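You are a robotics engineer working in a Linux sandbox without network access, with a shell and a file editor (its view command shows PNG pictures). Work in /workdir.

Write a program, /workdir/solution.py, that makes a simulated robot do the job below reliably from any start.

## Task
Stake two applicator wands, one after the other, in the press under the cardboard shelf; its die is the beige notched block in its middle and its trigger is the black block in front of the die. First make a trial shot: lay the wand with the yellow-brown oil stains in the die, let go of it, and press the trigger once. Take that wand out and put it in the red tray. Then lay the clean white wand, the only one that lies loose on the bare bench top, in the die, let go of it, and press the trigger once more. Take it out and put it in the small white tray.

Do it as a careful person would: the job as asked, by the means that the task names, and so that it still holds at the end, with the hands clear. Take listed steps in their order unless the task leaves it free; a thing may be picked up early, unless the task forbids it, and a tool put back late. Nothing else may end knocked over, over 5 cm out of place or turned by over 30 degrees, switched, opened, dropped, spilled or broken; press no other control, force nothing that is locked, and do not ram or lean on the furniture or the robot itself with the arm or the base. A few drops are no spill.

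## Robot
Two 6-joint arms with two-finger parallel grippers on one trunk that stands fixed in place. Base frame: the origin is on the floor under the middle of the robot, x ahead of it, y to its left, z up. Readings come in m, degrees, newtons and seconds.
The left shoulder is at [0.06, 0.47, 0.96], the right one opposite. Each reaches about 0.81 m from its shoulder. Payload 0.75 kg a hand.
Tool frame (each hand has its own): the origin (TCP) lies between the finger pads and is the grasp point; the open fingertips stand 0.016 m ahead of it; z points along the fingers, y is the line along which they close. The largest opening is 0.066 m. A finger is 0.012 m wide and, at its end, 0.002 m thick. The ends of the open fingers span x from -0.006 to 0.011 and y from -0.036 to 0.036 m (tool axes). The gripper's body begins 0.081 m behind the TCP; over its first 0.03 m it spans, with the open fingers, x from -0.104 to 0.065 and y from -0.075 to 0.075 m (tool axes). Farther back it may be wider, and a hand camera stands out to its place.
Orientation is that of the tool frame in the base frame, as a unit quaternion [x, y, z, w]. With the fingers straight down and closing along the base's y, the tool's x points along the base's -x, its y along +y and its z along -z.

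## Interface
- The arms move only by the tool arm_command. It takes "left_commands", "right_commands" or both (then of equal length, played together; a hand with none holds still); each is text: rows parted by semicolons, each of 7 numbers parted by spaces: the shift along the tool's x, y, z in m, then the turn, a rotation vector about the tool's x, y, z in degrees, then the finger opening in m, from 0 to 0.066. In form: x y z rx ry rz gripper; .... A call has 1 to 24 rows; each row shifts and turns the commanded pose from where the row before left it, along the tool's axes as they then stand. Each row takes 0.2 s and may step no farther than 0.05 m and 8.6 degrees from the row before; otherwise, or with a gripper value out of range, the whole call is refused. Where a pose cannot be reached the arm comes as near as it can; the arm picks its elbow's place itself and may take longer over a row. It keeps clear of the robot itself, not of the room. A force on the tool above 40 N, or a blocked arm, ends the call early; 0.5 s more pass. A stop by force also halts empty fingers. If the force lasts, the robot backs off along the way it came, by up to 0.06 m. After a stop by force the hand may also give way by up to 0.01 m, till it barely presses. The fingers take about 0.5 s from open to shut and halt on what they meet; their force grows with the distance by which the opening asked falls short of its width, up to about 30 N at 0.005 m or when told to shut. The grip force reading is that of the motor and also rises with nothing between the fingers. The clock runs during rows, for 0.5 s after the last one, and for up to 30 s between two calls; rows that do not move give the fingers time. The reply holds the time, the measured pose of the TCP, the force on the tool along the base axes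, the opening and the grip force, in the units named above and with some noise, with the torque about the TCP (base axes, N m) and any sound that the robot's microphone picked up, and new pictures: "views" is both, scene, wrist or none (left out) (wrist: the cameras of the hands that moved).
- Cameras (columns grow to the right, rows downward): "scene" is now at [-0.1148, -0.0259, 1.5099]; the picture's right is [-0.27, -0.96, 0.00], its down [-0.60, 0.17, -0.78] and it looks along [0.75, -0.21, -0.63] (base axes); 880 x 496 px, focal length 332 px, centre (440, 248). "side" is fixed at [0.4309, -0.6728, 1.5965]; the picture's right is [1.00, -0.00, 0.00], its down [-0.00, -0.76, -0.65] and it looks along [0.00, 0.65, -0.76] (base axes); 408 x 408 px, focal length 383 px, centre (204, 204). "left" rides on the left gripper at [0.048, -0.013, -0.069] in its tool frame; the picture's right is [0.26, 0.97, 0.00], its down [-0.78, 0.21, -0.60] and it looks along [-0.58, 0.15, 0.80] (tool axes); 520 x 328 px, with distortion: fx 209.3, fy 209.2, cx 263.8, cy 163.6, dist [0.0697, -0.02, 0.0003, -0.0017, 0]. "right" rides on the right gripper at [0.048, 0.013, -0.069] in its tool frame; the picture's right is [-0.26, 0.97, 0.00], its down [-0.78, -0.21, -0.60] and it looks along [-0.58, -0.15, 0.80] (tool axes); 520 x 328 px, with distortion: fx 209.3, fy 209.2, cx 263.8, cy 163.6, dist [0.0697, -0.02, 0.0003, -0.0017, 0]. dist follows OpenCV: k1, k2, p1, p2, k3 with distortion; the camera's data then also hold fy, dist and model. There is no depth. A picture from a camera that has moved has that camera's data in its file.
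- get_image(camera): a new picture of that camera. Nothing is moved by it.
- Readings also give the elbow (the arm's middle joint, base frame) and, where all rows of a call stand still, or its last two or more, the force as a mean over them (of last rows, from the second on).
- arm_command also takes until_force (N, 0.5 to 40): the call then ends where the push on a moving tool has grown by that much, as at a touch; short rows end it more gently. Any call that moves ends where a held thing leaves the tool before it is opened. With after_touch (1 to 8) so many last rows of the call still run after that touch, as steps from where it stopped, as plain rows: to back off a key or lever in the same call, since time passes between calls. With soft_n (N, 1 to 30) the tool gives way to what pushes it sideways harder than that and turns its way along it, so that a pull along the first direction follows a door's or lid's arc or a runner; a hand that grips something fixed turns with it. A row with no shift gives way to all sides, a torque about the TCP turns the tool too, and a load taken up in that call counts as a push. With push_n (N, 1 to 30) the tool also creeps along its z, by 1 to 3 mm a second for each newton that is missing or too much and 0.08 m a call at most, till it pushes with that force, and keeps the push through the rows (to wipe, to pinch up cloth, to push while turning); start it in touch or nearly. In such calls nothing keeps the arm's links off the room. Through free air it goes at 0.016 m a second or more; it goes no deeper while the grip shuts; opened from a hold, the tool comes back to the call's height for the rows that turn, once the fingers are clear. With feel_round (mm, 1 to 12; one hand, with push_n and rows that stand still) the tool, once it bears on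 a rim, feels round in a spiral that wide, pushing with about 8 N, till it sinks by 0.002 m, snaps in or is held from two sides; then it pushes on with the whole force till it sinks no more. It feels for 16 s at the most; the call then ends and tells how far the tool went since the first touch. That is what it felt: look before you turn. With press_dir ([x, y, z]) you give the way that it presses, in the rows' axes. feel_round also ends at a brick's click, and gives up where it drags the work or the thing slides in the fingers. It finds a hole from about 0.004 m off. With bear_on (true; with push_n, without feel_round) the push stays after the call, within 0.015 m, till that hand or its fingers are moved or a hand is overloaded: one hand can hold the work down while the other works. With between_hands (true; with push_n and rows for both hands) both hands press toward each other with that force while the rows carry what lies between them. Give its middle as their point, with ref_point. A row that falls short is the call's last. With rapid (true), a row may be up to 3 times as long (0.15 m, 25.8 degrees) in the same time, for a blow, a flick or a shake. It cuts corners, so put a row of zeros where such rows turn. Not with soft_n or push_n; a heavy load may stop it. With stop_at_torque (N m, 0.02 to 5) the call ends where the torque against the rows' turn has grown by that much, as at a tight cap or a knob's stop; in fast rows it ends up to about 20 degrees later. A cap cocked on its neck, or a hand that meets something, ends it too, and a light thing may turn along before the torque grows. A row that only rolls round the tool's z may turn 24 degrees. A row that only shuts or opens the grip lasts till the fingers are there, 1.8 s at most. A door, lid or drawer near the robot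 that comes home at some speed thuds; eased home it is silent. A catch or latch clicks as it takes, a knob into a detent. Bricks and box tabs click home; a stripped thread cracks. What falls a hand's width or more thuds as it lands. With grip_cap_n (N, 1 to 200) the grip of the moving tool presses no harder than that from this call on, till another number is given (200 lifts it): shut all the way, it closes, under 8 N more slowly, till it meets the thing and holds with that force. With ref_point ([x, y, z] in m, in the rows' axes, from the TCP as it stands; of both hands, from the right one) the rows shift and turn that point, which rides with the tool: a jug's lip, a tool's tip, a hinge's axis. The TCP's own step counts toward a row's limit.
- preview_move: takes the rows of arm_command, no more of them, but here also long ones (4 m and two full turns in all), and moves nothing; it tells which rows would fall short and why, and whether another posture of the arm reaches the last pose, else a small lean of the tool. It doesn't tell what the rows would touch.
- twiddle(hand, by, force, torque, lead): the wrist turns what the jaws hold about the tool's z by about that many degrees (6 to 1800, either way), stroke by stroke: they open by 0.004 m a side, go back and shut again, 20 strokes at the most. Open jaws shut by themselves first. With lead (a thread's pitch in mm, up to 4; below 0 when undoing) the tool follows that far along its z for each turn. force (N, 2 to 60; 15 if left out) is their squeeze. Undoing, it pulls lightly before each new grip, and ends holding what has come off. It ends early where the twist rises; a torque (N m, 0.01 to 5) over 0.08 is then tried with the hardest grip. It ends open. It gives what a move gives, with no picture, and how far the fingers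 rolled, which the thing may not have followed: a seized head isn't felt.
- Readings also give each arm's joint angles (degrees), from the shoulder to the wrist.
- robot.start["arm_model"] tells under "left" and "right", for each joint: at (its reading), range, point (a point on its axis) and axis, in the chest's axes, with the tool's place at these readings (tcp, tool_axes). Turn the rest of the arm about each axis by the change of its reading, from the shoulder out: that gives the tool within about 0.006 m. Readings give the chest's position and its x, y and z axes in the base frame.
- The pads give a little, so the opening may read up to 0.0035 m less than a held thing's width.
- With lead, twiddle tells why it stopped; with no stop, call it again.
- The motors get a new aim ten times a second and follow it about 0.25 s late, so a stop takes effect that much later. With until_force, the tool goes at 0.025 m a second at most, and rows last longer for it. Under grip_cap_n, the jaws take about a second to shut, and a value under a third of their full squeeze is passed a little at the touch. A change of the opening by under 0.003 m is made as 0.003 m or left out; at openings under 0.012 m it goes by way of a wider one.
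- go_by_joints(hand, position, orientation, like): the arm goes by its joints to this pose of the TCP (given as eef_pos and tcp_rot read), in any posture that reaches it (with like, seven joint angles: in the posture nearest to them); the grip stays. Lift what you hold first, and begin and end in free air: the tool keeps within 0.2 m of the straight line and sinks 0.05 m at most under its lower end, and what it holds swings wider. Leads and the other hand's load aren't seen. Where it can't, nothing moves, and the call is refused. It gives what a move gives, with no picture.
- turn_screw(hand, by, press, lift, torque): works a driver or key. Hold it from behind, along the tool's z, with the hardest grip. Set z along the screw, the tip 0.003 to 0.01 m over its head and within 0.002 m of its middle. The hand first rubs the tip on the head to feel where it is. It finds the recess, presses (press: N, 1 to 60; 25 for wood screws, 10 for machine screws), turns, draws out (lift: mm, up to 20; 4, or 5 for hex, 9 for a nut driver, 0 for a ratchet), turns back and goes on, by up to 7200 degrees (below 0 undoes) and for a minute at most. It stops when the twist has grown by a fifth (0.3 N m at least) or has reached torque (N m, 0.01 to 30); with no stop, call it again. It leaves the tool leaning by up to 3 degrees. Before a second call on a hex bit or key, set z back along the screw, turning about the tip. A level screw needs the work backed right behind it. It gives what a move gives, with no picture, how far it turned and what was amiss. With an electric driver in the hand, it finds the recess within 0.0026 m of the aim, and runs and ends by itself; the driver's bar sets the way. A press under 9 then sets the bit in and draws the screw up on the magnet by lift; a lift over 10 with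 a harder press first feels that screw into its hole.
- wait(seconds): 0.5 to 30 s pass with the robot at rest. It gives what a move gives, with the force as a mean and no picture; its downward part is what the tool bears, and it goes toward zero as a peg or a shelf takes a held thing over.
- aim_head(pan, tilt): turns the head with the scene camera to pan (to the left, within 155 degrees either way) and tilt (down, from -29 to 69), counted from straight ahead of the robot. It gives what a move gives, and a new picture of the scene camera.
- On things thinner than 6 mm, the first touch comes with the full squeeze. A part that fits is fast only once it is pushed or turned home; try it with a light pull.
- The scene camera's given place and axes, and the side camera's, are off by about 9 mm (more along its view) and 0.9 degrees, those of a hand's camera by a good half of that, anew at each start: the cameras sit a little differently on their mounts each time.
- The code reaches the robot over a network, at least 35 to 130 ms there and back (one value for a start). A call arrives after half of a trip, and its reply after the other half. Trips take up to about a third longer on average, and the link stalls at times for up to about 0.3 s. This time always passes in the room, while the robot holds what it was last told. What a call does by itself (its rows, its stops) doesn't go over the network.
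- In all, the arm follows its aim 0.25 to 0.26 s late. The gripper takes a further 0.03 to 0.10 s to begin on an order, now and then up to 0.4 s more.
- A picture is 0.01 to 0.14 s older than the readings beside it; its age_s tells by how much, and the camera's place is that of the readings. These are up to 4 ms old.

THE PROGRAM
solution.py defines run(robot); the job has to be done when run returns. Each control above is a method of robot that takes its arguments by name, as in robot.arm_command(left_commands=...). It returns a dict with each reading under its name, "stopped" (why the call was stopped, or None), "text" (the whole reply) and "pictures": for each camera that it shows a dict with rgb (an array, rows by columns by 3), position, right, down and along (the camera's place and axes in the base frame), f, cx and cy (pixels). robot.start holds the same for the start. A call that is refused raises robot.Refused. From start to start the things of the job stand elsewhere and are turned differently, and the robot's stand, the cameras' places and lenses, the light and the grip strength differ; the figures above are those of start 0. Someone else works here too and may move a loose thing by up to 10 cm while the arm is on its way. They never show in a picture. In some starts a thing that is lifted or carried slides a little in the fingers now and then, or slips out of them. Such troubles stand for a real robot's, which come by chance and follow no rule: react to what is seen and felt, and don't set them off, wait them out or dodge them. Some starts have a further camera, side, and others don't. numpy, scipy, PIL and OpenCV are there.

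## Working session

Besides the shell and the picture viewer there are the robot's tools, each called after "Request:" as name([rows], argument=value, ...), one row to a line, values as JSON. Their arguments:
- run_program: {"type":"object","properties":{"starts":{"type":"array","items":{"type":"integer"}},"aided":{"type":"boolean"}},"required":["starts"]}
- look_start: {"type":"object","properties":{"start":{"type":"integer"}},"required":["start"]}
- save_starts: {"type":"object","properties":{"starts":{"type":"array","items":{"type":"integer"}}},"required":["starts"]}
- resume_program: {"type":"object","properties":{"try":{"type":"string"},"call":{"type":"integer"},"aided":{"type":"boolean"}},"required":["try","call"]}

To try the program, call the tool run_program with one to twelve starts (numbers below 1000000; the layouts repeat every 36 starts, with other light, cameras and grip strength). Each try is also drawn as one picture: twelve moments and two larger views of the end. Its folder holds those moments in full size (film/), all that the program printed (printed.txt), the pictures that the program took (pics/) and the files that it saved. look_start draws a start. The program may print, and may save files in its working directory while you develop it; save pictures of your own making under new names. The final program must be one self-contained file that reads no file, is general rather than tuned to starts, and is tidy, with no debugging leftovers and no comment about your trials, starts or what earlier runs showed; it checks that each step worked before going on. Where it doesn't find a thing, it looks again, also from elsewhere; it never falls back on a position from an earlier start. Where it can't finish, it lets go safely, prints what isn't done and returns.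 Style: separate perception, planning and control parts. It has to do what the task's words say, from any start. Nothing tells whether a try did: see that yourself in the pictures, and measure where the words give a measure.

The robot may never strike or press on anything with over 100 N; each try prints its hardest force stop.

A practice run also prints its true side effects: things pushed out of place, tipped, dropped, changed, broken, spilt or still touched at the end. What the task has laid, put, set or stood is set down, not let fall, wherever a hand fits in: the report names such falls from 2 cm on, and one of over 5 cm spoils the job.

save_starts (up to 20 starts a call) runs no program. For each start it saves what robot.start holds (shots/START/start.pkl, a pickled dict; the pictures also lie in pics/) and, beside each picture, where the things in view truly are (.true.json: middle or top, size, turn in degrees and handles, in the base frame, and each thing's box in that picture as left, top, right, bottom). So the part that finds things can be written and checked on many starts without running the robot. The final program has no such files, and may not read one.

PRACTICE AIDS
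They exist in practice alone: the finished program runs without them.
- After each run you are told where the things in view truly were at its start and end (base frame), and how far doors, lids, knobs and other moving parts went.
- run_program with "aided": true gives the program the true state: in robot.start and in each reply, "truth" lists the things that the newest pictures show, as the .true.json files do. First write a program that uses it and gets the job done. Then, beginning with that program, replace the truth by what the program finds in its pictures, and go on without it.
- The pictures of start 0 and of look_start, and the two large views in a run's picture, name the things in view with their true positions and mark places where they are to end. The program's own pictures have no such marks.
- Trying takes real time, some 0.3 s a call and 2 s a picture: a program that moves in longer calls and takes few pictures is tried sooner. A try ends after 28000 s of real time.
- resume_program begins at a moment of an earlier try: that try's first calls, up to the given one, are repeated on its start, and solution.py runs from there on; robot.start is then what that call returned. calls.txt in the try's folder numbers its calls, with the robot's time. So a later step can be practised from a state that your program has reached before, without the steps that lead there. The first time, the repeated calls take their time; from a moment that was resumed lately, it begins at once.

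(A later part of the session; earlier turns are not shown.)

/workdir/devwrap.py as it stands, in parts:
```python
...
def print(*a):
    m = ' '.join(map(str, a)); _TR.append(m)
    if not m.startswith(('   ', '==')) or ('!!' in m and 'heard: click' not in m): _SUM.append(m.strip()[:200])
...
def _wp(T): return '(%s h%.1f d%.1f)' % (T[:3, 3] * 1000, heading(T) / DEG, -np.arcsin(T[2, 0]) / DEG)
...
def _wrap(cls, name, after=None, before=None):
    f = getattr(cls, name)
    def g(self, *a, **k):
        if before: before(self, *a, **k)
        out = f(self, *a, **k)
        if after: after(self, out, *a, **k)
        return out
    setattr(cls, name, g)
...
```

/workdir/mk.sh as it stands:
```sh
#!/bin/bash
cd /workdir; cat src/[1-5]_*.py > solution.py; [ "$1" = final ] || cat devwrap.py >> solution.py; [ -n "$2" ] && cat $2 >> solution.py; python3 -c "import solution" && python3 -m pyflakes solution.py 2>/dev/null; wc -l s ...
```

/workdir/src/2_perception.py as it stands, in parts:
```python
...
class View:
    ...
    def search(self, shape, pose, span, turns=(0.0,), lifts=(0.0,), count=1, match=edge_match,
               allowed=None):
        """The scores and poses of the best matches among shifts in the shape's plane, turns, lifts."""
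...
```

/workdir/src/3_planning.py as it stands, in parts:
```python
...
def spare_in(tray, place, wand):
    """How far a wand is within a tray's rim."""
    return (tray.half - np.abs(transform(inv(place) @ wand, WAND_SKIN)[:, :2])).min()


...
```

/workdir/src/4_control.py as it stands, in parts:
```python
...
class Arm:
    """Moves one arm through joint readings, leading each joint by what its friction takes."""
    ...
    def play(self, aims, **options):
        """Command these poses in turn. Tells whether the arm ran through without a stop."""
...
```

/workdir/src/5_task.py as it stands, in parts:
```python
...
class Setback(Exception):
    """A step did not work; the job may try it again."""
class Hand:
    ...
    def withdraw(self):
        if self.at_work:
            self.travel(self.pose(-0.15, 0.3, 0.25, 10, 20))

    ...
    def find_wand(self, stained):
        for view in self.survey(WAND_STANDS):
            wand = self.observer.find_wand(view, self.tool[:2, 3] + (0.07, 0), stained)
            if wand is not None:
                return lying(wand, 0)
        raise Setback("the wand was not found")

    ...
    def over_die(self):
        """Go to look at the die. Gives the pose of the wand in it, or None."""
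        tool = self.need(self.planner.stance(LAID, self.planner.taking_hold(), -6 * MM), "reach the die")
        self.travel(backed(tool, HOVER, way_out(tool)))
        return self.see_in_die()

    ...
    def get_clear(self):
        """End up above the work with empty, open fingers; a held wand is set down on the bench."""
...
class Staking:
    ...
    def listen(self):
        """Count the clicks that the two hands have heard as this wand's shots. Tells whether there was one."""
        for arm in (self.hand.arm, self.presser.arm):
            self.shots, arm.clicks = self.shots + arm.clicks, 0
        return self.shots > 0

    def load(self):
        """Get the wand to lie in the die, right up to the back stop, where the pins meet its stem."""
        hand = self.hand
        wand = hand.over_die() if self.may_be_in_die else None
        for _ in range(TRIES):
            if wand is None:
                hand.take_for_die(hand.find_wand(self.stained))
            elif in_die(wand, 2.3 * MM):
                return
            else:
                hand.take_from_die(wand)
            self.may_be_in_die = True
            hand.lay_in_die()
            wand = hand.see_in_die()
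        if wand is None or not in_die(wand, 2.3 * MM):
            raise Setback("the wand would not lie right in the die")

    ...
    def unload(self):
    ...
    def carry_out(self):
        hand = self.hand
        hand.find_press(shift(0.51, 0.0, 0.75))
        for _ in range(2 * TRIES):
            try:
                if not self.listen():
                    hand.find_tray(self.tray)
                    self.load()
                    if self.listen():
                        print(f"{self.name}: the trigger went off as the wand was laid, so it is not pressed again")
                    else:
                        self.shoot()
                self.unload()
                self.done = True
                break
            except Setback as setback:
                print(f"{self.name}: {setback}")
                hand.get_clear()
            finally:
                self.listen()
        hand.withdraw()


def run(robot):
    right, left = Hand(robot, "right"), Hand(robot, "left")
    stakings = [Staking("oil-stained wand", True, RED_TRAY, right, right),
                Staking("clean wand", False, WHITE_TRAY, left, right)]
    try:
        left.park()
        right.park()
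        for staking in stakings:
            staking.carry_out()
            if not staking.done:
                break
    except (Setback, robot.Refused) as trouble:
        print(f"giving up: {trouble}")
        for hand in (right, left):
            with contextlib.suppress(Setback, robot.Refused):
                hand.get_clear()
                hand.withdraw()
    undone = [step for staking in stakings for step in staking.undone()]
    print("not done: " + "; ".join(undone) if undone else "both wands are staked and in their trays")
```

```bash
cd /workdir; cat t6.py; cat devwrap.py; (python3 t6.py "range(0,18)" > tmp/t6a.txt 2>&1 &) ; python3 t6.py "range(18,36)" > tmp/t6b.txt 2>&1; sleep 20; grep -c . tmp/t6a.txt tmp/t6b.txt; grep BAD tmp/t6a.txt tmp/t6b.txt | head
```

```text
from dv import *
st=pickle.load(open('shots/0/start.pkl','rb'))
def ypr(T):
    R=T[:3,:3]@np.diag([1.,-1,-1]); a=Rotation.from_matrix(R).as_euler('ZXY',degrees=True); return '(%s y%.0f p%.0f r%.0f)'%(' '.join(map(str,(T[:3,3]*1000).round().astype(int))),a[0],-a[2],a[1])
def rt(r): return r and '%d z%.0f x%.0f'%(len(r),1000*max(p[2,3] for p in r),1000*min(p[0,3] for p in r))
def check(s,side,org,W,place):
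    t0=time.time(); shape=RED_TRAY if side=='right' else WHITE_TRAY
    est=Estimator(side,st); est.set(STATION,shift(*org),(1,)*6); P=Planner(est); P.obstacles['tray']=(place,tray_boxes(shape)); up=shift(z=HOVER)
    pit=P.die_pitches(); H=P.laying_holds(W); m='%d %s'%(s,side[0]); bad=False
    if not H:
        pl=P.set_down(W,P.all_holds(W))
        if pl is None: return m+' NO PLAN %d holds'%len(P.all_holds(W)),True
        A=P.stance(W,pl[0]); B=P.stance(pl[1],pl[0]); r=P.route(up@A,up@B,.018,pl[0]); bad|=r is None
        m+=' pick %s set %s cap%.0f h%.0f d%.0f [%s]'%(ypr(A),ypr(B),pl[1][0,3]*1000,heading(pl[1])/DEG,dip_of(pl[1])/DEG,rt(r)); W=resting(pl[1],0,0); H=P.laying_holds(W)
    A=P.stance(W,H[0]); D=P.laying_stance(H[0]); r=P.route(up@A,up@D,.018,H[0]); bad|=r is None; m+=' die %s e%.0f [%s]'%(ypr(D),est.joints(D)[2]/DEG,rt(r))
    h=P.taking_hold(); D=off_trigger(P.stance(LAID,h,-.006),.003); m+=" take "+ypr(D); m+=' room%.1f/%.1f'%(1000*P.hand_room(D),1000*P.room_to_work(D,-1,(UP,way_out(D))))
    t1=time.time(); T=P.tray_stance(shape,place,h); m+=' tt%.1f'%(time.time()-t1)
    if T is None: m+=' NO TRAY'; bad=True
    else: r=P.route(up@D,backed(T,HOVER,way_back(T)),.018,h); bad|=r is None; m+=' tray %s sp%.0f room%.1f spare%.0f [%s]'%(ypr(T),est.joints(T)[5]/DEG,1000*P.room_to_work(T,-1,(way_back(T),)),1000*spare_in(shape,place,T@h),rt(r))
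    return m+' t%.1f'%(time.time()-t0),bad
def layout(s,side):
    org=np.array(true_start(s,'middle press die')['top'])-[0,0,.037]; t=true_start(s,'reject tray' if side=='right' else 'weighing tray')
    return org,true_wand(s,side,org),frame(rot_z(t['yaw']*DEG),np.r_[np.array(t['centre'][:2])-org[:2],0])
if __name__=='__main__':
  for s in eval(sys.argv[1]):
    for side in ('right','left'):
        m,bad=check(s,side,*layout(s,side)); print('BAD' if bad else '',m)


# ---------------- development wrapper (not part of the final program) ----------------
import pickle as _pk, traceback as _tb, time as _time
np.set_printoptions(precision=1, suppress=True, linewidth=200)
import builtins as _b
_TR = []; _SUM = []
def print(*a):
    m = ' '.join(map(str, a)); _TR.append(m)
    if not m.startswith(('   ', '==')) or ('!!' in m and 'heard: click' not in m): _SUM.append(m.strip()[:200])
_LOG = []; _S = dict(n=0, truth={}, org=None, q=0, hands={})
def _ypr(T):
    a = Rotation.from_matrix(T[:3, :3] @ np.diag([1., -1, -1])).as_euler('ZXY', degrees=True)
    return '(%s y%.0f p%.0f r%.0f)' % (T[:3, 3] * 1000, a[0], -a[2], a[1])
def _wp(T): return '(%s h%.1f d%.1f)' % (T[:3, 3] * 1000, heading(T) / DEG, -np.arcsin(T[2, 0]) / DEG)
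def _truth(r):
    for t in r.get('truth', []) or []: _S['truth'][t['name']] = dict(t, n=_S['n'])
    if _S['org'] is None and 'middle press die' in _S['truth']: _S['org'] = np.array(_S['truth']['middle press die']['top']) - [0, 0, .037]
def _tw(side):
    t = _S['truth'].get(_S.get('wand') or ('oil-stained wand' if side == 'right' else 'applicator wand'))
    if t is None or _S['org'] is None or t['n'] != _S['n']: return None
    return np.array(t['centre']) - _S['org'], t.get('yaw', 0) - 90, t.get('tilt')
class _Proxy:
    def __init__(s, robot): s._r = robot; s.start = robot.start; s.Refused = robot.Refused; _truth(robot.start)
    def __getattr__(s, name):
        f = getattr(s._r, name)
        def g(**k):
            r = f(**k); _S['n'] += 1; _truth(r); _LOG.append(dict(n=_S['n'], name=name, args=k, r=r))
            extra = [l for l in r['text'].split('\n') if not l.startswith(('time', 'left', 'right', 'chest', 'head', 'stops so far'))] if name != 'get_image' else []
            if 'click' in r['text']: _SUM.append('CLICK#%d' % _S['n'])
            if r.get('stopped') or extra: print('   #%d !! %s %s' % (_S['n'], r.get('stopped'), ' | '.join(extra)[:300]))
            return r
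        return g
def _wrap(cls, name, after=None, before=None):
    f = getattr(cls, name)
    def g(self, *a, **k):
        if before: before(self, *a, **k)
        out = f(self, *a, **k)
        if after: after(self, out, *a, **k)
        return out
    setattr(cls, name, g)
_wrap(Hand, '__init__', after=lambda s, o, robot, side: _S['hands'].__setitem__(side, s))
for _n in ('find_press', 'find_tray', 'find_wand', 'take_loose', 'take_from_die', 'put_down', 'release', 'lay_in_die', 'press_trigger', 'lay_in_tray', 'lies_in_tray', 'over_die', 'get_clear'):
    if hasattr(Hand, _n): _wrap(Hand, _n, before=lambda s, *a, _n=_n, **k: print('== %s %s #%d' % (s.side, _n, _S['n'])))
def _after_match(o, fit, view, shape, block, *a, **k):
    e = o.estimator; s = _S['hands'][e.side]; was = e.snapshot(); e.keep(fit)
    _LOG.append(dict(n=_S['n'], name='track', side=s.side, block=block, shape=getattr(shape, 'name', type(shape).__name__), fit=tuple(fit), before=tuple(was), ok=True, q=fit.quality, holding=s.holding, obstacles=dict(s.planner.obstacles)))
    m = '   #%d %s q%.2f' % (_S['n'], {MOUNT.start: 'fing', STATION.start: 'press', LYING.start: 'lying' if shape is WAND else 'tray', HELD.start: 'held'}[block.start], fit.quality)
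    if shape is WAND:
        W = e.pose(LYING) if block == LYING else s.tool @ e.pose(HELD)
        m += ' ' + _wp(W)
        t = _tw(_S.get('cur') or s.side)
        if t: m += ' true %s err %s tilt %s' % ((t[0] * 1000).round().astype(int), (transform(W, [.0165, 0, 0]) - t[0]) * 1000, t[2])
        m += ' intool %s' % (transform(inv(s.tool) @ W, [0, 0, 0]) * 1000)
    elif block == LYING: m += ' ' + _wp(e.pose(LYING))
    elif block == STATION: m += ' tool ' + _ypr(s.tool)
    e.keep(was)
    if block == MOUNT and fit.quality > .7: return
    print(m)
_wrap(Observer, 'match', after=_after_match)
_wrap(Observer, 'find_press', after=lambda o, ok, *a: print('   #%d wide press %s' % (_S['n'], ok)))
_wrap(Observer, 'looks_like', after=lambda o, ok, v, st: print('   looks_like %s %s' % (st, ok)))
for _n in ('sink', 'slide', 'travel'):
    _wrap(Hand, _n, before=lambda s, *a, **k: _S.__setitem__('n0', _S['n']), after=lambda s, o, goal, *a, _n=_n, **k: print('   #%d %s(%d) %s err %s rot %.1f e%.0f' % (_S['n'], _n, _S['n'] - _S['n0'], _ypr(goal), (s.tool[:3, 3] - goal[:3, 3]) * 1000, norm(step_of(inv(goal) @ s.tool)[3:]) / DEG, s.arm.joints[2] / DEG)))
_wrap(Hand, 'set_fingers', after=lambda s, o, w: w == 0 and s.arm.gap > .004 and print('   #%d fingers -> %.1f force %s' % (_S['n'], s.arm.gap * 1000, s.arm.reply[s.side + '_grip_force'])))
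def _note(tag):
    def f(s, o, *a, **k):
        side = _S.get('cur') or s.side
        t = _S['truth'].get('oil-stained wand' if side == 'right' else 'applicator wand')
        if t and _S['org'] is not None: _SUM.append('%s#%d %s t%s%s' % (tag, _S['n'], ((np.array(t['centre']) - _S['org']) * 1000).round().astype(int), t.get('tilt'), '' if t['n'] == _S['n'] else '(old)'))
        else: _SUM.append('%s#%d' % (tag, _S['n']))
    return f
_wrap(Staking, 'carry_out', before=lambda s: _S.__setitem__('cur', s.hand.side))
_wrap(Hand, 'see_in_die', after=_note('die'))
_wrap(Hand, 'lies_in_tray', after=_note('tray'))
def _cb(a, due, goal, braced=False):
    h = _S['hands'][a.side]; _S['cr'] = (h.tool[:3, 3], h.estimator.tool(goal)[:3, 3], braced)
def _ca(a, o, *r, **k):
    p, g, b = _S['cr']; n = _S['hands'][a.side].tool[:3, 3]; print('   #%d creep%s ask %s got %s' % (_S['n'], 'B' * int(b), (g - p) * 1000, (n - p) * 1000))
_wrap(Arm, 'creep', before=_cb, after=_ca)
_wrap(Arm, 'lift_off', before=lambda a, h: _S.__setitem__('lo', (_S['hands'][a.side].tool[:3, 3], _S['n'])), after=lambda a, o, h: print('   #%d lift_off(%d) got %s e%.0f' % (_S['n'], _S['n'] - _S['lo'][1], (_S['hands'][a.side].tool[:3, 3] - _S['lo'][0]) * 1000, a.joints[2] / DEG)))
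_run = run
def run(robot):
    _LOG.append(dict(n=0, name='start', r=robot.start)); t0 = _time.process_time()
    try: _run(_Proxy(robot))
    except Exception: print(_tb.format_exc()[-900:])
    _pk.dump(_LOG, open('log.pkl', 'wb')); print('calls', _S['n'], 'cpu %.0f' % (_time.process_time() - t0))
    open('trace.txt', 'w').write('\n'.join(_TR) + '\n'); _b.print(' | '.join(_SUM))
tmp/t6a.txt:36
tmp/t6b.txt:36
```

```bash
cd /workdir; cp -r src src_bak_w9; python3 - <<'E'
p='src/5_task.py'; s=open(p).read()
s=s.replace('''        wand = hand.over_die()
        if wand is None:
            wand = hand.find_wand(self.stained)
            if spare_in(self.tray, hand.tray_place, wand) > 0:
                return
''','''        wand = hand.over_die()
        self.may_be_in_die = wand is not None
        if wand is None:
            wand = hand.find_wand(self.stained)
            if spare_in(self.tray, hand.tray_place, wand) > 0:
                return
''')
s=s.replace('''                self.unload()
                self.done = True
                break
            except Setback as setback:
                print(f"{self.name}: {setback}")
                hand.get_clear()
            finally:
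                self.listen()
        hand.withdraw()
''','''                if not self.done:
                    self.unload()
                    self.done = True
                return hand.withdraw()
            except Setback as setback:
                print(f"{self.name}: {setback}")
                hand.get_clear()
            finally:
                self.listen()
        if not self.shots or self.may_be_in_die and not self.done:
            raise Setback(f"the {self.name} did not get through the press")
        with contextlib.suppress(Setback):
            hand.withdraw()
''')
s=s.replace('''            staking.carry_out()
            if not staking.done:
                break
''','''            staking.carry_out()
''')
open(p,'w').write(s)
E
./mk.sh; tail -50 src/5_task.py
```

```text
1617 solution.py
            hand.take_loose(wand, hand.need(next(iter(holds), None), "get at the wand"))
        else:
            hand.take_from_die(wand)
        if not hand.lies_in_tray(self.tray, hand.lay_in_tray(self.tray)):
            raise Setback(f"the wand is not to be seen in the {self.tray.name}")

    def carry_out(self):
        hand = self.hand
        hand.find_press(shift(0.51, 0.0, 0.75))
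        for _ in range(2 * TRIES):
            try:
                if not self.listen():
                    hand.find_tray(self.tray)
                    self.load()
                    if self.listen():
                        print(f"{self.name}: the trigger went off as the wand was laid, so it is not pressed again")
                    else:
                        self.shoot()
                if not self.done:
                    self.unload()
                    self.done = True
                return hand.withdraw()
            except Setback as setback:
                print(f"{self.name}: {setback}")
                hand.get_clear()
            finally:
                self.listen()
        if not self.shots or self.may_be_in_die and not self.done:
            raise Setback(f"the {self.name} did not get through the press")
        with contextlib.suppress(Setback):
            hand.withdraw()


def run(robot):
    right, left = Hand(robot, "right"), Hand(robot, "left")
    stakings = [Staking("oil-stained wand", True, RED_TRAY, right, right),
                Staking("clean wand", False, WHITE_TRAY, left, right)]
    try:
        left.park()
        right.park()
        for staking in stakings:
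            staking.carry_out()
    except (Setback, robot.Refused) as trouble:
        print(f"giving up: {trouble}")
        for hand in (right, left):
            with contextlib.suppress(Setback, robot.Refused):
                hand.get_clear()
                hand.withdraw()
    undone = [step for staking in stakings for step in staking.undone()]
    print("not done: " + "; ".join(undone) if undone else "both wands are staked and in their trays")
```

Request:
run_program(starts=[30032,30042,40001,40014], aided=true)

```text
start 30032: the program ran to its end; ended at 560 s after 290 calls; force stops 0; side effects: none; picture: runs/028_start30032/film.png
truly, at the start (base frame, m): oil-stained wand middle [0.515, -0.347, 0.759], turned 0.0 degrees; middle press die top [0.535, -0.043, 0.787], turned -90.0 degrees; middle press trigger middle [0.524, -0.055, 0.785], slid to -0.0 (shut 0.0, open 0.003); reject tray middle [0.714, -0.452, 0.767], turned 142.0 degrees; applicator wand middle [0.545, 0.266, 0.759], turned -71.0 degrees; weighing tray middle [0.65, 0.335, 0.76], turned 0.0 degrees; staking pin middle [0.561, -0.122, 0.796], slid to -0.0 (shut 0.0, open 0.006); staking pin middle [0.561, 0.011, 0.796], slid to -0.0 (shut 0.0, open 0.006)
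truly, at the end (base frame, m): oil-stained wand middle [0.73, -0.439, 0.762], turned 79.0 degrees; middle press die top [0.535, -0.043, 0.787], turned -90.0 degrees; middle press trigger middle [0.524, -0.055, 0.785], slid to -0.0 (shut 0.0, open 0.003); reject tray middle [0.714, -0.452, 0.767], turned 142.0 degrees; applicator wand middle [0.634, 0.325, 0.762], turned 105.0 degrees; weighing tray middle [0.65, 0.335, 0.76], turned 0.0 degrees; square bottle cap middle [0.535, 0.377, 0.763], turned -42.0 degrees; masking tape roll middle [0.654, 0.208, 0.803], turned -20.0 degrees; wide tape roll middle [0.653, 0.206, 0.772], turned -70.0 degrees; staking pin middle [0.561, 0.011, 0.796], slid to -0.0 (shut 0.0, open 0.006); flocked tip middle [0.669, 0.323, 0.758], turned 106.0 degrees; fan head middle [0.592, 0.572, 0.878], turned to -0.0 degrees (shut 0.0, open 45.0); wand stem middle [0.746, 0.119, 0.905], turned 128.0 degrees; fan rotor middle [0.592, 0.578, 0.88], turned to 0.0 degrees (shut 0.0, open 360.0); tissue pack middle [0.667, 0.452, 0.767], turned -8.0 degrees; wand stem middle [0.744, 0.095, 0.905], turned -72.0 degrees
truly, parts that move: middle press trigger slides from 0 (shut) to 3 (open) mm: -0 at the start, -0 to 2.1 on the way, -0 at the end; staking pin slides from 0 (shut) to 6 (open) mm: -0 at the start, -0 to 4.9 on the way, -0 at the end; fan head turns from 0 (shut) to 45 (open) degrees: -0 at the start, -0 to -0 on the way, -0 at the end; fan rotor turns from 0 (shut) to 360 (open) degrees: 0 at the start, 0 to 0 on the way, 0 at the end; middle press air lever turns from 90 (shut) to 0 (open) degrees: 0 at the start, 0 to 0 on the way, 0 at the end; fan switch slides from 0 (shut) to 12 (open) mm: 0 at the start, 0 to 0 on the way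, 0 at the end
die#80 [ 1 -1 46] t90 | die#82 [ 1 -1 46] t90 | CLICK#93 | die#104 [ 1  0 46] t90 | tray#135 [ 195 -396   12] t96 | clean wand: the wand is not where it was | die#230 [ 2 -1 46] t90 | die#233 [ 2 -1 46] t90 | CLICK#243 | die#254 [ 2  0 46] t90 | tray#289 [ 99 368  12] t96 | both wands are staked and in their trays | calls 290 cpu 84

start 30042: the program ran to its end; ended at 772 s after 467 calls; force stops 0; side effects: none; picture: runs/028_start30042/film.png
truly, at the start (base frame, m): oil-stained wand middle [0.465, -0.297, 0.759], turned 0.0 degrees; middle press die top [0.485, 0.007, 0.787], turned -90.0 degrees; middle press trigger middle [0.474, -0.005, 0.785], slid to -0.0 (shut 0.0, open 0.003); reject tray middle [0.569, -0.415, 0.767], turned -70.0 degrees; applicator wand middle [0.495, 0.316, 0.759], turned -71.0 degrees; weighing tray middle [0.6, 0.372, 0.76], turned -179.0 degrees; flocked tip middle [0.461, 0.305, 0.759], turned -71.0 degrees; staking pin middle [0.511, 0.061, 0.796], slid to -0.0 (shut 0.0, open 0.006); masking tape roll middle [0.604, 0.258, 0.803], turned -20.0 degrees; wide tape roll middle [0.603, 0.256, 0.772], turned -70.0 degrees; wand stem middle [0.696, 0.169, 0.905], turned 128.0 degrees; square bottle cap middle [0.485, 0.427, 0.763], turned -42.0 degrees; wand stem middle [0.708, 0.119, 0.905], turned 118.0 degrees; wand stem middle [0.694, 0.145, 0.905], turned -72.0 degrees; staking pin middle [0.511, -0.072, 0.796], slid to -0.0 (shut 0.0, open 0.006); wand stem middle [0.696, 0.052, 0.905], turned 146.0 degrees
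truly, at the end (base frame, m): oil-stained wand middle [0.577, -0.411, 0.763], turned 49.0 degrees; middle press die top [0.485, 0.007, 0.787], turned -90.0 degrees; middle press trigger middle [0.474, -0.005, 0.785], slid to -0.0 (shut 0.0, open 0.003); reject tray middle [0.569, -0.415, 0.767], turned -70.0 degrees; applicator wand middle [0.586, 0.373, 0.763], turned 70.0 degrees; weighing tray middle [0.6, 0.372, 0.76], turned -179.0 degrees; square bottle cap middle [0.485, 0.427, 0.763], turned -42.0 degrees; masking tape roll middle [0.604, 0.258, 0.803], turned -20.0 degrees; wide tape roll middle [0.603, 0.256, 0.772], turned -70.0 degrees; staking pin middle [0.511, 0.061, 0.796], slid to -0.0 (shut 0.0, open 0.006); flocked tip middle [0.619, 0.361, 0.763], turned 83.0 degrees; wand stem middle [0.696, 0.169, 0.905], turned 127.0 degrees; fan head middle [0.542, 0.622, 0.878], turned to -0.0 degrees (shut 0.0, open 45.0); fan rotor middle [0.542, 0.628, 0.88], turned to 0.0 degrees (shut 0.0, open 360.0); wand stem middle [0.695, 0.145, 0.905], turned -72.0 degrees; tissue pack middle [0.617, 0.502, 0.767], turned -8.0 degrees
truly, parts that move: middle press trigger slides from 0 (shut) to 3 (open) mm: -0 at the start, -0 to 2.4 on the way, -0 at the end; staking pin slides from 0 (shut) to 6 (open) mm: -0 at the start, -0 to 4.9 on the way, -0 at the end; fan head turns from 0 (shut) to 45 (open) degrees: -0 at the start, -0 to -0 on the way, -0 at the end; fan rotor turns from 0 (shut) to 360 (open) degrees: 0 at the start, 0 to 0 on the way, 0 at the end; middle press air lever turns from 90 (shut) to 0 (open) degrees: 0 at the start, 0 to 0 on the way, 0 at the end; fan switch slides from 0 (shut) to 12 (open) mm: 0 at the start, 0 to 0 on the way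, 0 at the end
die#84 [ 2 -1 46] t90 | die#86 [ 2 -1 46] t90 | CLICK#97 | die#108 [ 2  1 46] t90 | tray#140 [  92 -418   13] t90 | clean wand: the wand is not where it was | die#374 [ 1  0 46] t90 | die#377 [ 1  0 46] t90 | CLICK#388 | die#399 [ 1  0 46] t90 | tray#466 [101 366  13] t90 | both wands are staked and in their trays | calls 467 cpu 134

start 40001: the program ran to its end; ended at 539 s after 282 calls; force stops 0; side effects: none; picture: runs/028_start40001/film.png
truly, at the start (base frame, m): oil-stained wand middle [0.465, -0.347, 0.759], turned 0.0 degrees; middle press die top [0.485, -0.043, 0.787], turned -90.0 degrees; middle press trigger middle [0.474, -0.055, 0.785], slid to -0.0 (shut 0.0, open 0.003); reject tray middle [0.552, -0.441, 0.767], turned -83.0 degrees; applicator wand middle [0.495, 0.266, 0.759], turned -71.0 degrees; weighing tray middle [0.6, 0.335, 0.76], turned 0.0 degrees; flocked tip middle [0.461, 0.255, 0.759], turned -71.0 degrees; masking tape roll middle [0.604, 0.208, 0.803], turned -20.0 degrees; staking pin middle [0.511, -0.122, 0.796], slid to -0.0 (shut 0.0, open 0.006); wide tape roll middle [0.603, 0.206, 0.772], turned -70.0 degrees; wand stem middle [0.696, 0.119, 0.905], turned 128.0 degrees; wand stem middle [0.708, 0.069, 0.905], turned 118.0 degrees; square bottle cap middle [0.485, 0.377, 0.763], turned -42.0 degrees; wand stem middle [0.694, 0.095, 0.905], turned -72.0 degrees; wand stem middle [0.696, 0.002, 0.905], turned 146.0 degrees; wand stem middle [0.721, 0.001, 0.905], turned 178.0 degrees
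truly, at the end (base frame, m): oil-stained wand middle [0.543, -0.417, 0.762], turned 86.0 degrees; middle press die top [0.485, -0.043, 0.787], turned -90.0 degrees; middle press trigger middle [0.474, -0.055, 0.785], slid to -0.0 (shut 0.0, open 0.003); reject tray middle [0.552, -0.441, 0.767], turned -83.0 degrees; applicator wand middle [0.59, 0.342, 0.762], turned 114.0 degrees; weighing tray middle [0.6, 0.335, 0.76], turned 0.0 degrees; square bottle cap middle [0.485, 0.377, 0.763], turned -42.0 degrees; masking tape roll middle [0.604, 0.208, 0.803], turned -20.0 degrees; wide tape roll middle [0.603, 0.206, 0.772], turned -70.0 degrees; staking pin middle [0.511, 0.011, 0.796], slid to -0.0 (shut 0.0, open 0.006); flocked tip middle [0.625, 0.345, 0.758], turned 114.0 degrees; fan head middle [0.542, 0.572, 0.878], turned to -0.0 degrees (shut 0.0, open 45.0); wand stem middle [0.696, 0.119, 0.905], turned 128.0 degrees; tissue pack middle [0.617, 0.452, 0.767], turned -8.0 degrees; wand stem middle [0.694, 0.095, 0.905], turned -72.0 degrees; wand stem middle [0.708, 0.069, 0.905], turned 118.0 degrees
truly, parts that move: middle press trigger slides from 0 (shut) to 3 (open) mm: -0 at the start, -0 to 3 on the way, -0 at the end; staking pin slides from 0 (shut) to 6 (open) mm: -0 at the start, -0 to 4.9 on the way, -0 at the end; fan head turns from 0 (shut) to 45 (open) degrees: -0 at the start, -0 to -0 on the way, -0 at the end; fan rotor turns from 0 (shut) to 360 (open) degrees: 0 at the start, 0 to 0 on the way, 0 at the end; middle press air lever turns from 90 (shut) to 0 (open) degrees: 0 at the start, 0 to 0 on the way, 0 at the end; fan switch slides from 0 (shut) to 12 (open) mm: 0 at the start, 0 to 0 on the way, 0 at the end
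die#81 [ 1  1 46] t90 | die#83 [ 1  1 46] t90 | CLICK#95 | die#107 [ 1  0 46] t90 | tray#139 [  58 -374   12] t96 | die#219 [ 0 -2 46] t90 | die#222 [ 0 -2 46] t90 | CLICK#234 | die#246 [ 0  0 46] t90 | tray#281 [105 385  12] t96 | both wands are staked and in their trays | calls 282 cpu 75

start 40014: the program ran to its end; ended at 528 s after 282 calls; force stops 0; side effects: none; picture: runs/028_start40014/film.png
truly, at the start (base frame, m): oil-stained wand middle [0.465, -0.297, 0.759], turned 0.0 degrees; middle press die top [0.485, 0.007, 0.787], turned -90.0 degrees; middle press trigger middle [0.474, -0.005, 0.785], slid to -0.0 (shut 0.0, open 0.003); reject tray middle [0.569, -0.415, 0.767], turned -70.0 degrees; applicator wand middle [0.495, 0.316, 0.759], turned -71.0 degrees; weighing tray middle [0.6, 0.372, 0.76], turned -179.0 degrees; staking pin middle [0.511, 0.061, 0.796], slid to -0.0 (shut 0.0, open 0.006); staking pin middle [0.511, -0.072, 0.796], slid to -0.0 (shut 0.0, open 0.006); flocked tip middle [0.461, 0.305, 0.759], turned -71.0 degrees; wand stem middle [0.696, 0.169, 0.905], turned 128.0 degrees; masking tape roll middle [0.604, 0.258, 0.803], turned -20.0 degrees; wand stem middle [0.708, 0.119, 0.905], turned 118.0 degrees; wand stem middle [0.696, 0.052, 0.905], turned 146.0 degrees; wand stem middle [0.694, 0.145, 0.905], turned -72.0 degrees; wide tape roll middle [0.603, 0.256, 0.772], turned -70.0 degrees; wand stem middle [0.721, 0.051, 0.905], turned 178.0 degrees
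truly, at the end (base frame, m): oil-stained wand middle [0.578, -0.412, 0.762], turned 67.0 degrees; middle press die top [0.485, 0.007, 0.787], turned -90.0 degrees; middle press trigger middle [0.474, -0.005, 0.785], slid to -0.0 (shut 0.0, open 0.003); reject tray middle [0.569, -0.415, 0.767], turned -70.0 degrees; applicator wand middle [0.58, 0.369, 0.763], turned 71.0 degrees; weighing tray middle [0.6, 0.372, 0.76], turned -179.0 degrees; square bottle cap middle [0.485, 0.427, 0.763], turned -42.0 degrees; masking tape roll middle [0.604, 0.258, 0.803], turned -20.0 degrees; wide tape roll middle [0.603, 0.256, 0.772], turned -70.0 degrees; staking pin middle [0.511, 0.061, 0.796], slid to -0.0 (shut 0.0, open 0.006); flocked tip middle [0.613, 0.357, 0.763], turned 73.0 degrees; wand stem middle [0.696, 0.169, 0.905], turned 128.0 degrees; fan head middle [0.542, 0.622, 0.878], turned to -0.0 degrees (shut 0.0, open 45.0); fan rotor middle [0.542, 0.628, 0.88], turned to 0.0 degrees (shut 0.0, open 360.0); tissue pack middle [0.617, 0.502, 0.767], turned -8.0 degrees; wand stem middle [0.694, 0.145, 0.905], turned -72.0 degrees
truly, parts that move: middle press trigger slides from 0 (shut) to 3 (open) mm: -0 at the start, -0 to 2.2 on the way, -0 at the end; staking pin slides from 0 (shut) to 6 (open) mm: -0 at the start, -0 to 4.9 on the way, -0 at the end; fan head turns from 0 (shut) to 45 (open) degrees: -0 at the start, -0 to -0 on the way, -0 at the end; fan rotor turns from 0 (shut) to 360 (open) degrees: 0 at the start, 0 to 0 on the way, 0 at the end; middle press air lever turns from 90 (shut) to 0 (open) degrees: 0 at the start, 0 to 0 on the way, 0 at the end; fan switch slides from 0 (shut) to 12 (open) mm: 0 at the start, 0 to 0 on the way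, 0 at the end
die#81 [ 2  1 46] t90 | die#83 [ 2  1 46] t90 | CLICK#94 | die#104 [ 2  0 46] t90 | tray#136 [  93 -419   12] t97 | die#218 [ 1  1 46] t90 | die#221 [ 1  1 46] t90 | CLICK#232 | die#244 [ 2  0 46] t90 | tray#281 [ 95 362  13] t90 | both wands are staked and in their trays | calls 282 cpu 80
```

```bash
cd /workdir; head -20 t47.py; for s in 30032 30042; do grep -n -B14 -A3 "not where" runs/028_start$s/trace.txt | cut -c1-200; echo; done
```

```text
from dv import *
# wand truth changes
for name,L,org,T in logs(sys.argv[1]):
    last={}
    for e in L:
        for t in e.get('r',{}).get('truth',[]) or []:
            if t['name']!=sys.argv[2]: continue
            c=np.r_[(np.array(t['centre'])-org)*1000,t['yaw']-90,t['tilt']]
            if t['name'] not in last or norm(c-last[t['name']][1])>3: print(name,'#%d..%d'%(last.get(t['name'],[0])[0],e['n']),c.round())
            last[t['name']]=(e['n'],c)
175-   #146 tray q1.00 ([111.7 381.1  -0.1] h0.3 d0.0)
176-   #146 tray q0.41 ([  4.2 380.3   5. ] h90.3 d-0.0)
177-   #146 tray q0.42 ([  3.8 380.4   5. ] h-89.6 d0.0)
178-   #146 tray q0.30 ([  7.  250.8  -0. ] h-89.6 d-0.0)
179-   #146 tray q1.00 ([111.7 381.1  -0.1] h0.3 d0.0)
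180-== left find_wand #146
181-   #147 travel(1) ([-40. 310. 130.] y5 p35 r0) err [1.7 1.6 0.8] rot 1.0 e100
182-   #148 lying q0.95 ([ 25.2 313.5   6.6] h-160.8 d-1.1) true [ 10 309   9] err [-0.4 -0.9 -2.1] tilt 90 intool [-20.4   1.  139.4]
183-   looks_like False True
184-== left take_loose #148
185-   #151 travel(3) ([ 17.7 330.   64.5] y-161 p-30 r18) err [-0.8 -3.7  0.7] rot 0.8 e94
186-   #152 lying q0.78 ([ 20.6 316.   10.4] h-160.8 d-2.5) true [ 10 309   9] err [-5.   1.5  2.1] tilt 90 intool [25.6  5.3 46.3]
187-   #153 travel(1) ([ 22.9 314.9  67.3] y-161 p-30 r2) err [ 0.3 -0.7 -0.9] rot 0.7 e82
188-   #154 lying q0.59 ([ 25.6 317.    7.8] h-161.2 d1.3) true [ 10 309   9] err [ 0.   2.7 -1.6] tilt 90 intool [28.1  5.9 54.5]
189:clean wand: the wand is not where it was
190-== left get_clear #154
191-   #155 lift_off(1) got [-1.3 -0.3  1.8] e82
192-   #156 slide(1) ([ 22.7 316.  111.6] y-161 p-30 r3) err [-0.6 -2.8  0.9] rot 0.5 e81

186-== left find_wand #179
187-   #180 travel(1) ([-40. 310. 130.] y5 p35 r0) err [ 1.8 -1.1  2.4] rot 0.6 e115
188-   #188 lying q0.31 ([-62.1 353.3   9.3] h-90.2 d0.3) true [ 10 309   9] err [-72.1  27.8   0.2] tilt 90 intool [-85.8 -47.1  88.3]
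189-   #188 lying q0.45 ([ 51.5 333.3   9.4] h87.6 d-3.0) true [ 10 309   9] err [42.2 40.8  1.3] tilt 90 intool [  6.1 -17.1 152.7]
190-   #188 lying q0.41 ([ 54.3 387.8   8.2] h-88.5 d3.4) true [ 10 309   9] err [44.7 62.3 -1.8] tilt 90 intool [ 10.6 -71.5 158.4]
191-   #188 lying q0.21 ([-56.3 266.1   8.6] h-99.5 d0.3) true [ 10 309   9] err [-69.  -59.2  -0.5] tilt 90 intool [-87.8  40.4  88.5]
192-   #189 travel(1) ([-30. 380. 150.] y15 p35 r0) err [ 1.6 -1.7  1.9] rot 0.9 e116
193-   #197 lying q0.32 ([-60.7 424.4   9.1] h-91.1 d0.4) true [ 10 309   9] err [-71.   98.9  -0. ] tilt 90 intool [-97.9 -53.6 105.5]
194-   #197 lying q0.53 ([ 55.6 332.2   8.6] h90.9 d-3.3) true [ 10 309   9] err [45.4 39.7  0.6] tilt 90 intool [-26.9  66.2 158.4]
195-   #197 lying q0.69 ([ 73.7 328.2   8.8] h0.4 d-5.4) true [ 10 309   9] err [80.1 19.3  1.4] tilt 90 intool [-12.7  75.2 167.7]
196-   looks_like False True
197-== left take_loose #197
198-   #200 travel(3) ([ 65.5 350.   63. ] y0 p30 r-22) err [ 0.  -1.7  0.7] rot 0.6 e100
199-   #208 lying q0.46 ([ 71.2 319.9   7.6] h-1.2 d2.0) true [ 10 309   9] err [77.7 10.6 -2. ] tilt 90 intool [-30.6   6.1  58.1]
200:clean wand: the wand is not where it was
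201-== left get_clear #208
202-   #210 lift_off(2) got [ 0.8 -0.6  1.9] e100
203-   #211 slide(1) ([ 67.1 366.9 109. ] y-0 p30 r-23) err [-1.4 -2.1 -2.3] rot 0.8 e99
```

```bash
cd /workdir; cat exp20.py; cat t52.py; ls runs | wc -l; ls runs | cut -c1-3 | uniq -c | tr '\n' ' '; cat dv.py
```

```text
def run(robot):
    arm = Arm(robot, "left"); P0 = arm.command.copy(); ims = []
    def shot(tag):
        v = arm.picture(); im = v.rgb.astype(float); g = im.mean(2); lin = (im / 255) ** 2.2
        brown = (im[..., 0] > 1.35 * im[..., 2]) & (im[..., 0] > 70) & (im[..., 0] < 200) & (im[..., 1] > 1.1 * im[..., 2]); brown[:100] = False
        _b.print('%s t%.1f band %.0f mean %.0f lin %.3f sat %.0f%% fing %.0f' % (tag, arm.reply['time'], np.median(im[brown][:, 0]) if brown.any() else 0, g.mean(), lin.mean(), 100 * (g > 250).mean(), np.median(g[250:300, 20:80])))
        ims.append(v.rgb)
    for k in range(8): shot('same')
    for tag, P in (('up50', shift(z=.05) @ P0), ('up100', shift(z=.1) @ P0), ('up100 fwd40', shift(.04, 0, .1) @ P0), ('up30 fwd40', shift(.04, 0, .03) @ P0),
                   ('up30 pitch+15', shift(z=.03) @ P0 @ frame(rot_y(15 * DEG))), ('up30 pitch-20', shift(z=.03) @ P0 @ frame(rot_y(-20 * DEG))), ('up10 pitch-30', shift(z=.01) @ P0 @ frame(rot_y(-30 * DEG)))):
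        arm.follow([inverse('left', P)]); shot(tag); shot(tag)
    ims = [ims[0], ims[1]] + ims[8::2]
    cv2.imwrite('sheet.png', np.vstack([np.hstack(ims[i:i + 3]) for i in (0, 3, 6)])[..., ::-1])
from dv import *
for name,L,org,T in logs(sys.argv[1]):
    if org is None: continue
    seqs=[]; cur=None; R={e['n']:e['r'] for e in L if 'r' in e}
    for t in L:
        if t['name']!='track': continue
        if not t['holding']: cur=None; continue
        if t['block']!=HELD or (cur and cur[-1][0]==t['n']): continue
        r=R[t['n']]; w=tr(r,'oil-stained wand' if t['side']=='right' else 'applicator wand')
        if not w: continue
        est=Estimator(t['side'],L[0]['r']); est.keep(Fit(*t['before'])); tool=est.tool(inverse(t['side'],read_pose(r,t['side'])))
        if cur is None: cur=[]; seqs.append(cur)
        cur.append((t['n'],transform(inv(tool),np.array(w['centre'])-org)*1000,r[t['side']+'_opening']*1000))
    print(name[:3]+name[9:],' '.join('%.0f'%np.ptp([c[1] for c in s],axis=0).max() for s in seqs if len(s)>1),end=' | ')
81
      1 003       1 004       1 005       1 006       3 007       1 008       6 009       1 010       1 011       1 012       1 013       1 014       1 015       1 016       1 017       6 018       1 019       6 020      10 021       6 022       5 023       6 024       4 025      10 026       1 027       4 028 import pickle, json, glob, time, sys
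exec(''.join(open(f).read() for f in sorted(glob.glob('/workdir/src/[1-5]_*.py'))))
np.set_printoptions(precision=3, suppress=True, linewidth=170)
def draw(view,Qs,s=2,box=None,g=1.,text=''):
    im=cv2.resize((255*(view.rgb[:,:,::-1]/255.)**g).astype(np.uint8),None,fx=s,fy=s,interpolation=cv2.INTER_CUBIC)
    for Q,col in zip(Qs,[(0,0,255),(0,200,0),(255,100,0),(255,0,255),(0,200,255)]*3):
        for u in Q: cv2.circle(im,tuple(np.rint(((u+.5)*s-.5)*8).astype(int).tolist()),6,col,-1,cv2.LINE_AA,3)
    if box is not None: x,y,w,h=box; x=max(0,min(x,520-w)); y=max(0,min(y,328-h)); im=im[int(y*s):int(y*s)+int(h*s),int(x*s):int(x*s)+int(w*s)].copy()
    cv2.putText(im,text,(3,14),0,0.45,(0,0,0),3); cv2.putText(im,text,(3,14),0,0.45,(0,255,255),1)
    return im
def sheet(ims,cols,out='/workdir/tmp/m1.png'):
    h=max(i.shape[0] for i in ims); w=max(i.shape[1] for i in ims)
    ims=[cv2.copyMakeBorder(i,0,h-i.shape[0],0,w-i.shape[1],0) for i in ims]
    while len(ims)%cols: ims.append(np.zeros_like(ims[0]))
    cv2.imwrite(out,np.vstack([np.hstack(ims[i:i+cols]) for i in range(0,len(ims),cols)]))
def tr(r,name):
    for t in r.get('truth',[]):
        if t['name']==name: return t
def true_start(s,name):
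    for f in glob.glob('/workdir/shots/%d/pics/*.true.json'%(s%36)):
        for t in json.load(open(f))['things']:
            if t['name']==name: return t
U6=np.array([1000]*3+[180/np.pi]*3)
def dataset():
    for o in pickle.load(open('/workdir/tmp/set.pkl','rb')):
        if o['k']==0: est=Estimator(o['side'],o['st'])
        est.keep(Fit(*o['after'])); v=View(o['r'],o['side']); v.cover(v.fingers,est.seen(v,MOUNT)); yield o,est,v
def true_wand(s,side,org):
    w=true_start(s,'oil-stained wand' if side=='right' else 'applicator wand'); H=(w['yaw']-90)*DEG
    return frame(rot_z(H),np.array(w['centre'])-.017*np.array([np.cos(H),np.sin(H),0])-org)
def logs(pat):
    for f in sorted(glob.glob('/workdir/runs/%s/log.pkl'%pat)):
        L=pickle.load(open(f,'rb')); org=None
        for e in L:
            for t in e.get('r',{}).get('truth',[]):
                if t['name']=='middle press die' and org is None: org=np.array(t['top'])-[0,0,.037]
        yield f.split('/')[-2],L,org,open(f.replace('log.pkl','trace.txt') if glob.glob(f.replace('log.pkl','trace.txt')) else f.replace('log.pkl','printed.txt')).read().split('\n')
def moment(L,n):
    """estimator and view just after take_in of picture n"""
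    e=[e for e in L if e['n']==n and 'r' in e][0]; side=[k for k in e['r']['pictures'] if k in('left','right')][0]; v=View(e['r'],side)
    est=Estimator(side,L[0]['r']); now=[t for t in L if t['name']=='track' and t['side']==side and t['n']==n]
    later=[t for t in now if t['block'] not in (MOUNT,HELD) and 'before' in t]
    ts=[t for t in L if t['name']=='track' and t['side']==side and t['ok'] and (t['n']<n or t['n']==n and t['block'] in(MOUNT,HELD))]
    est.keep(Fit(*(later[0]['before'] if later else ts[-1]['fit']))); est.last_joints=v.joints
    v.cover(v.fingers,est.seen(v,MOUNT))
    if any(t['holding'] for t in now): v.cover(WAND,est.seen(v,HELD))
    return est,v,e['r']
def wand_truth(r,side,org):
    t=tr(r,'oil-stained wand' if side=='right' else 'applicator wand')
    return None if t is None else (np.array(t['centre'])-org,t['yaw']-90,t['tilt']-90)
def pics_after(T,key):
    """numbers of pictures within each section of the trace that begins with key"""
    import re; out=[]; cur=None
    for l in T:
        if l.startswith('=='): 
            cur=[] if key in l else None
            if cur is not None: out.append(cur)
        elif cur is not None:
            m=re.match(r'\s+#(\d+) (lying|tray|held|press)',l)
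            if m and int(m.group(1)) not in cur: cur.append(int(m.group(1)))
    return out
```

View /workdir/runs/028_start40014/film.png

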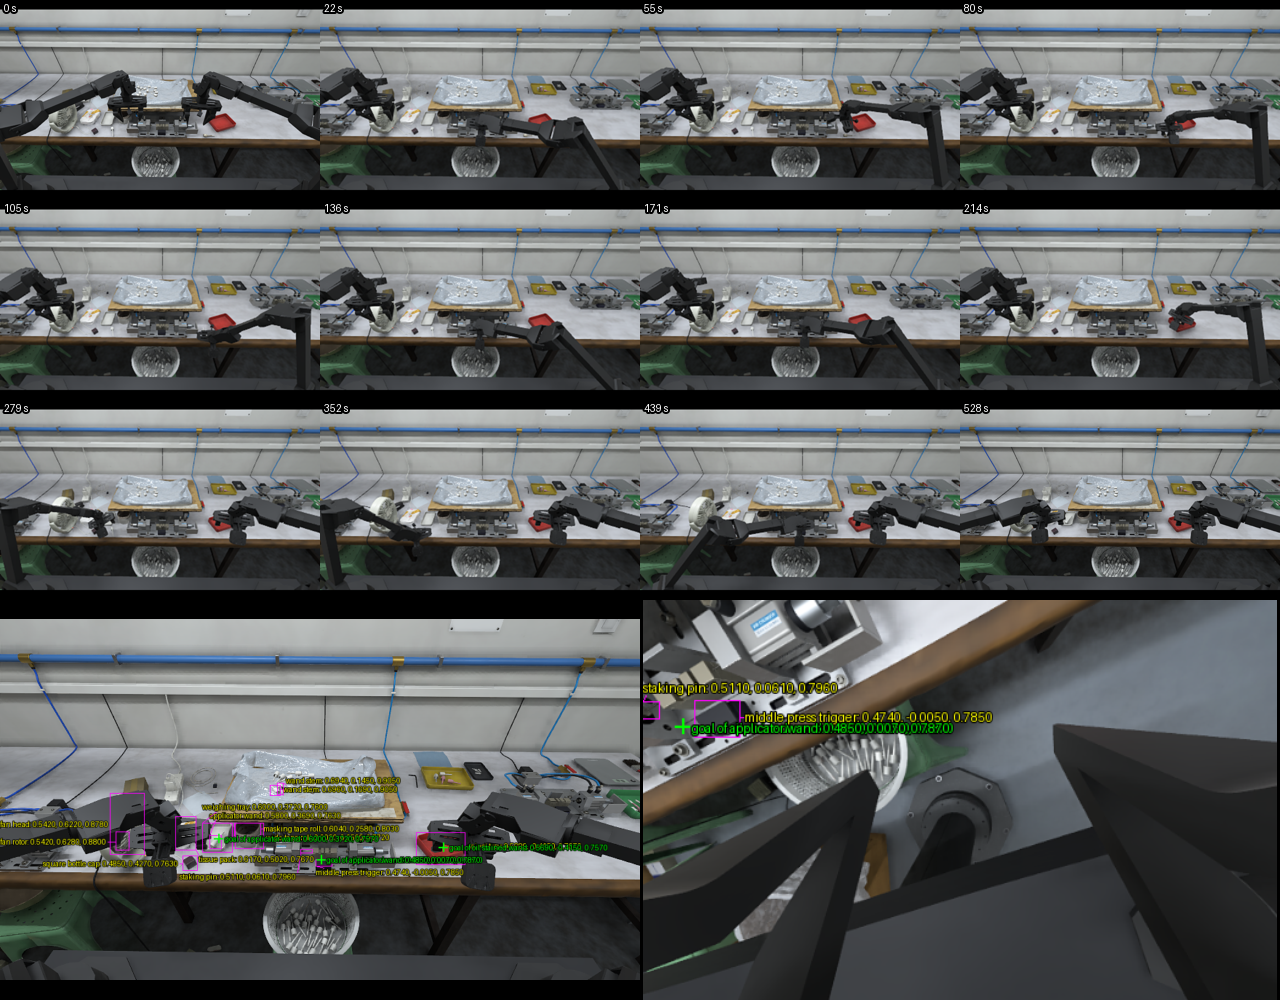

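```bash
cd /workdir; cat > exp21.py <<'E'

# dev experiment: let the wand fall at chosen moments, unknown to the program
import os as _os, re as _re
_SC = [[('right', 'rise', 0, .5), ('left', 'rise', 2, .5)], [('right', 'rise', 2, .5), ('left', 'rise', 0, 1)],
       [('right', 'travel', 1, .3), ('left', 'travel', 1, .3)], [('right', 'travel', 1, 1), ('left', 'travel', 2, .6)],
       [('right', 'rise', 1, 1), ('left', 'travel', 1, 1)], [('right', 'travel', 2, .8), ('left', 'rise', 2, 1)]]
_D = dict(count={}, armed=None, sc=None)
def _arm(kind):
    def f(h, *a, **k):
        if _D['sc'] is None:
            m = _re.search(r'start(\d+)', _os.getcwd())
            _D['sc'] = _SC[(int(m.group(1)) if m else int(abs(h.arm.robot.start['left_tcp_rot'][0]) * 1e7 + abs(h.arm.robot.start['right_contact_force'][1]) * 1e3)) % len(_SC)]; print('scenario', _D['sc'])
        _D['armed'] = None
        if h.holding:
            n = _D['count'].get((h.side, kind), 0); _D['count'][h.side, kind] = n + 1
            for s in _D['sc']:
                if s[:3] == (h.side, kind, n): _D['armed'] = s
    return f
_wrap(Hand, 'rise', before=_arm('rise')); _wrap(Hand, 'travel', before=_arm('travel'))
_follow = Arm.follow
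def _f(a, path):
    s, _D['armed'] = _D['armed'], None
    if s is None: return _follow(a, path)
    _follow(a, path[:max(1, round(len(path) * s[3]))])
    h = _S['hands'][a.side]; print('DROP#%d at %s' % (_S['n'], _wp(h.tool @ h.hold)))
    a.opening = .03; a.play([a.command] * 3); a.opening = 0.; a.play([a.command] * 5)
    return False
Arm.follow = _f
E
./mk.sh dev exp21.py
```

```text
1645 solution.py
```

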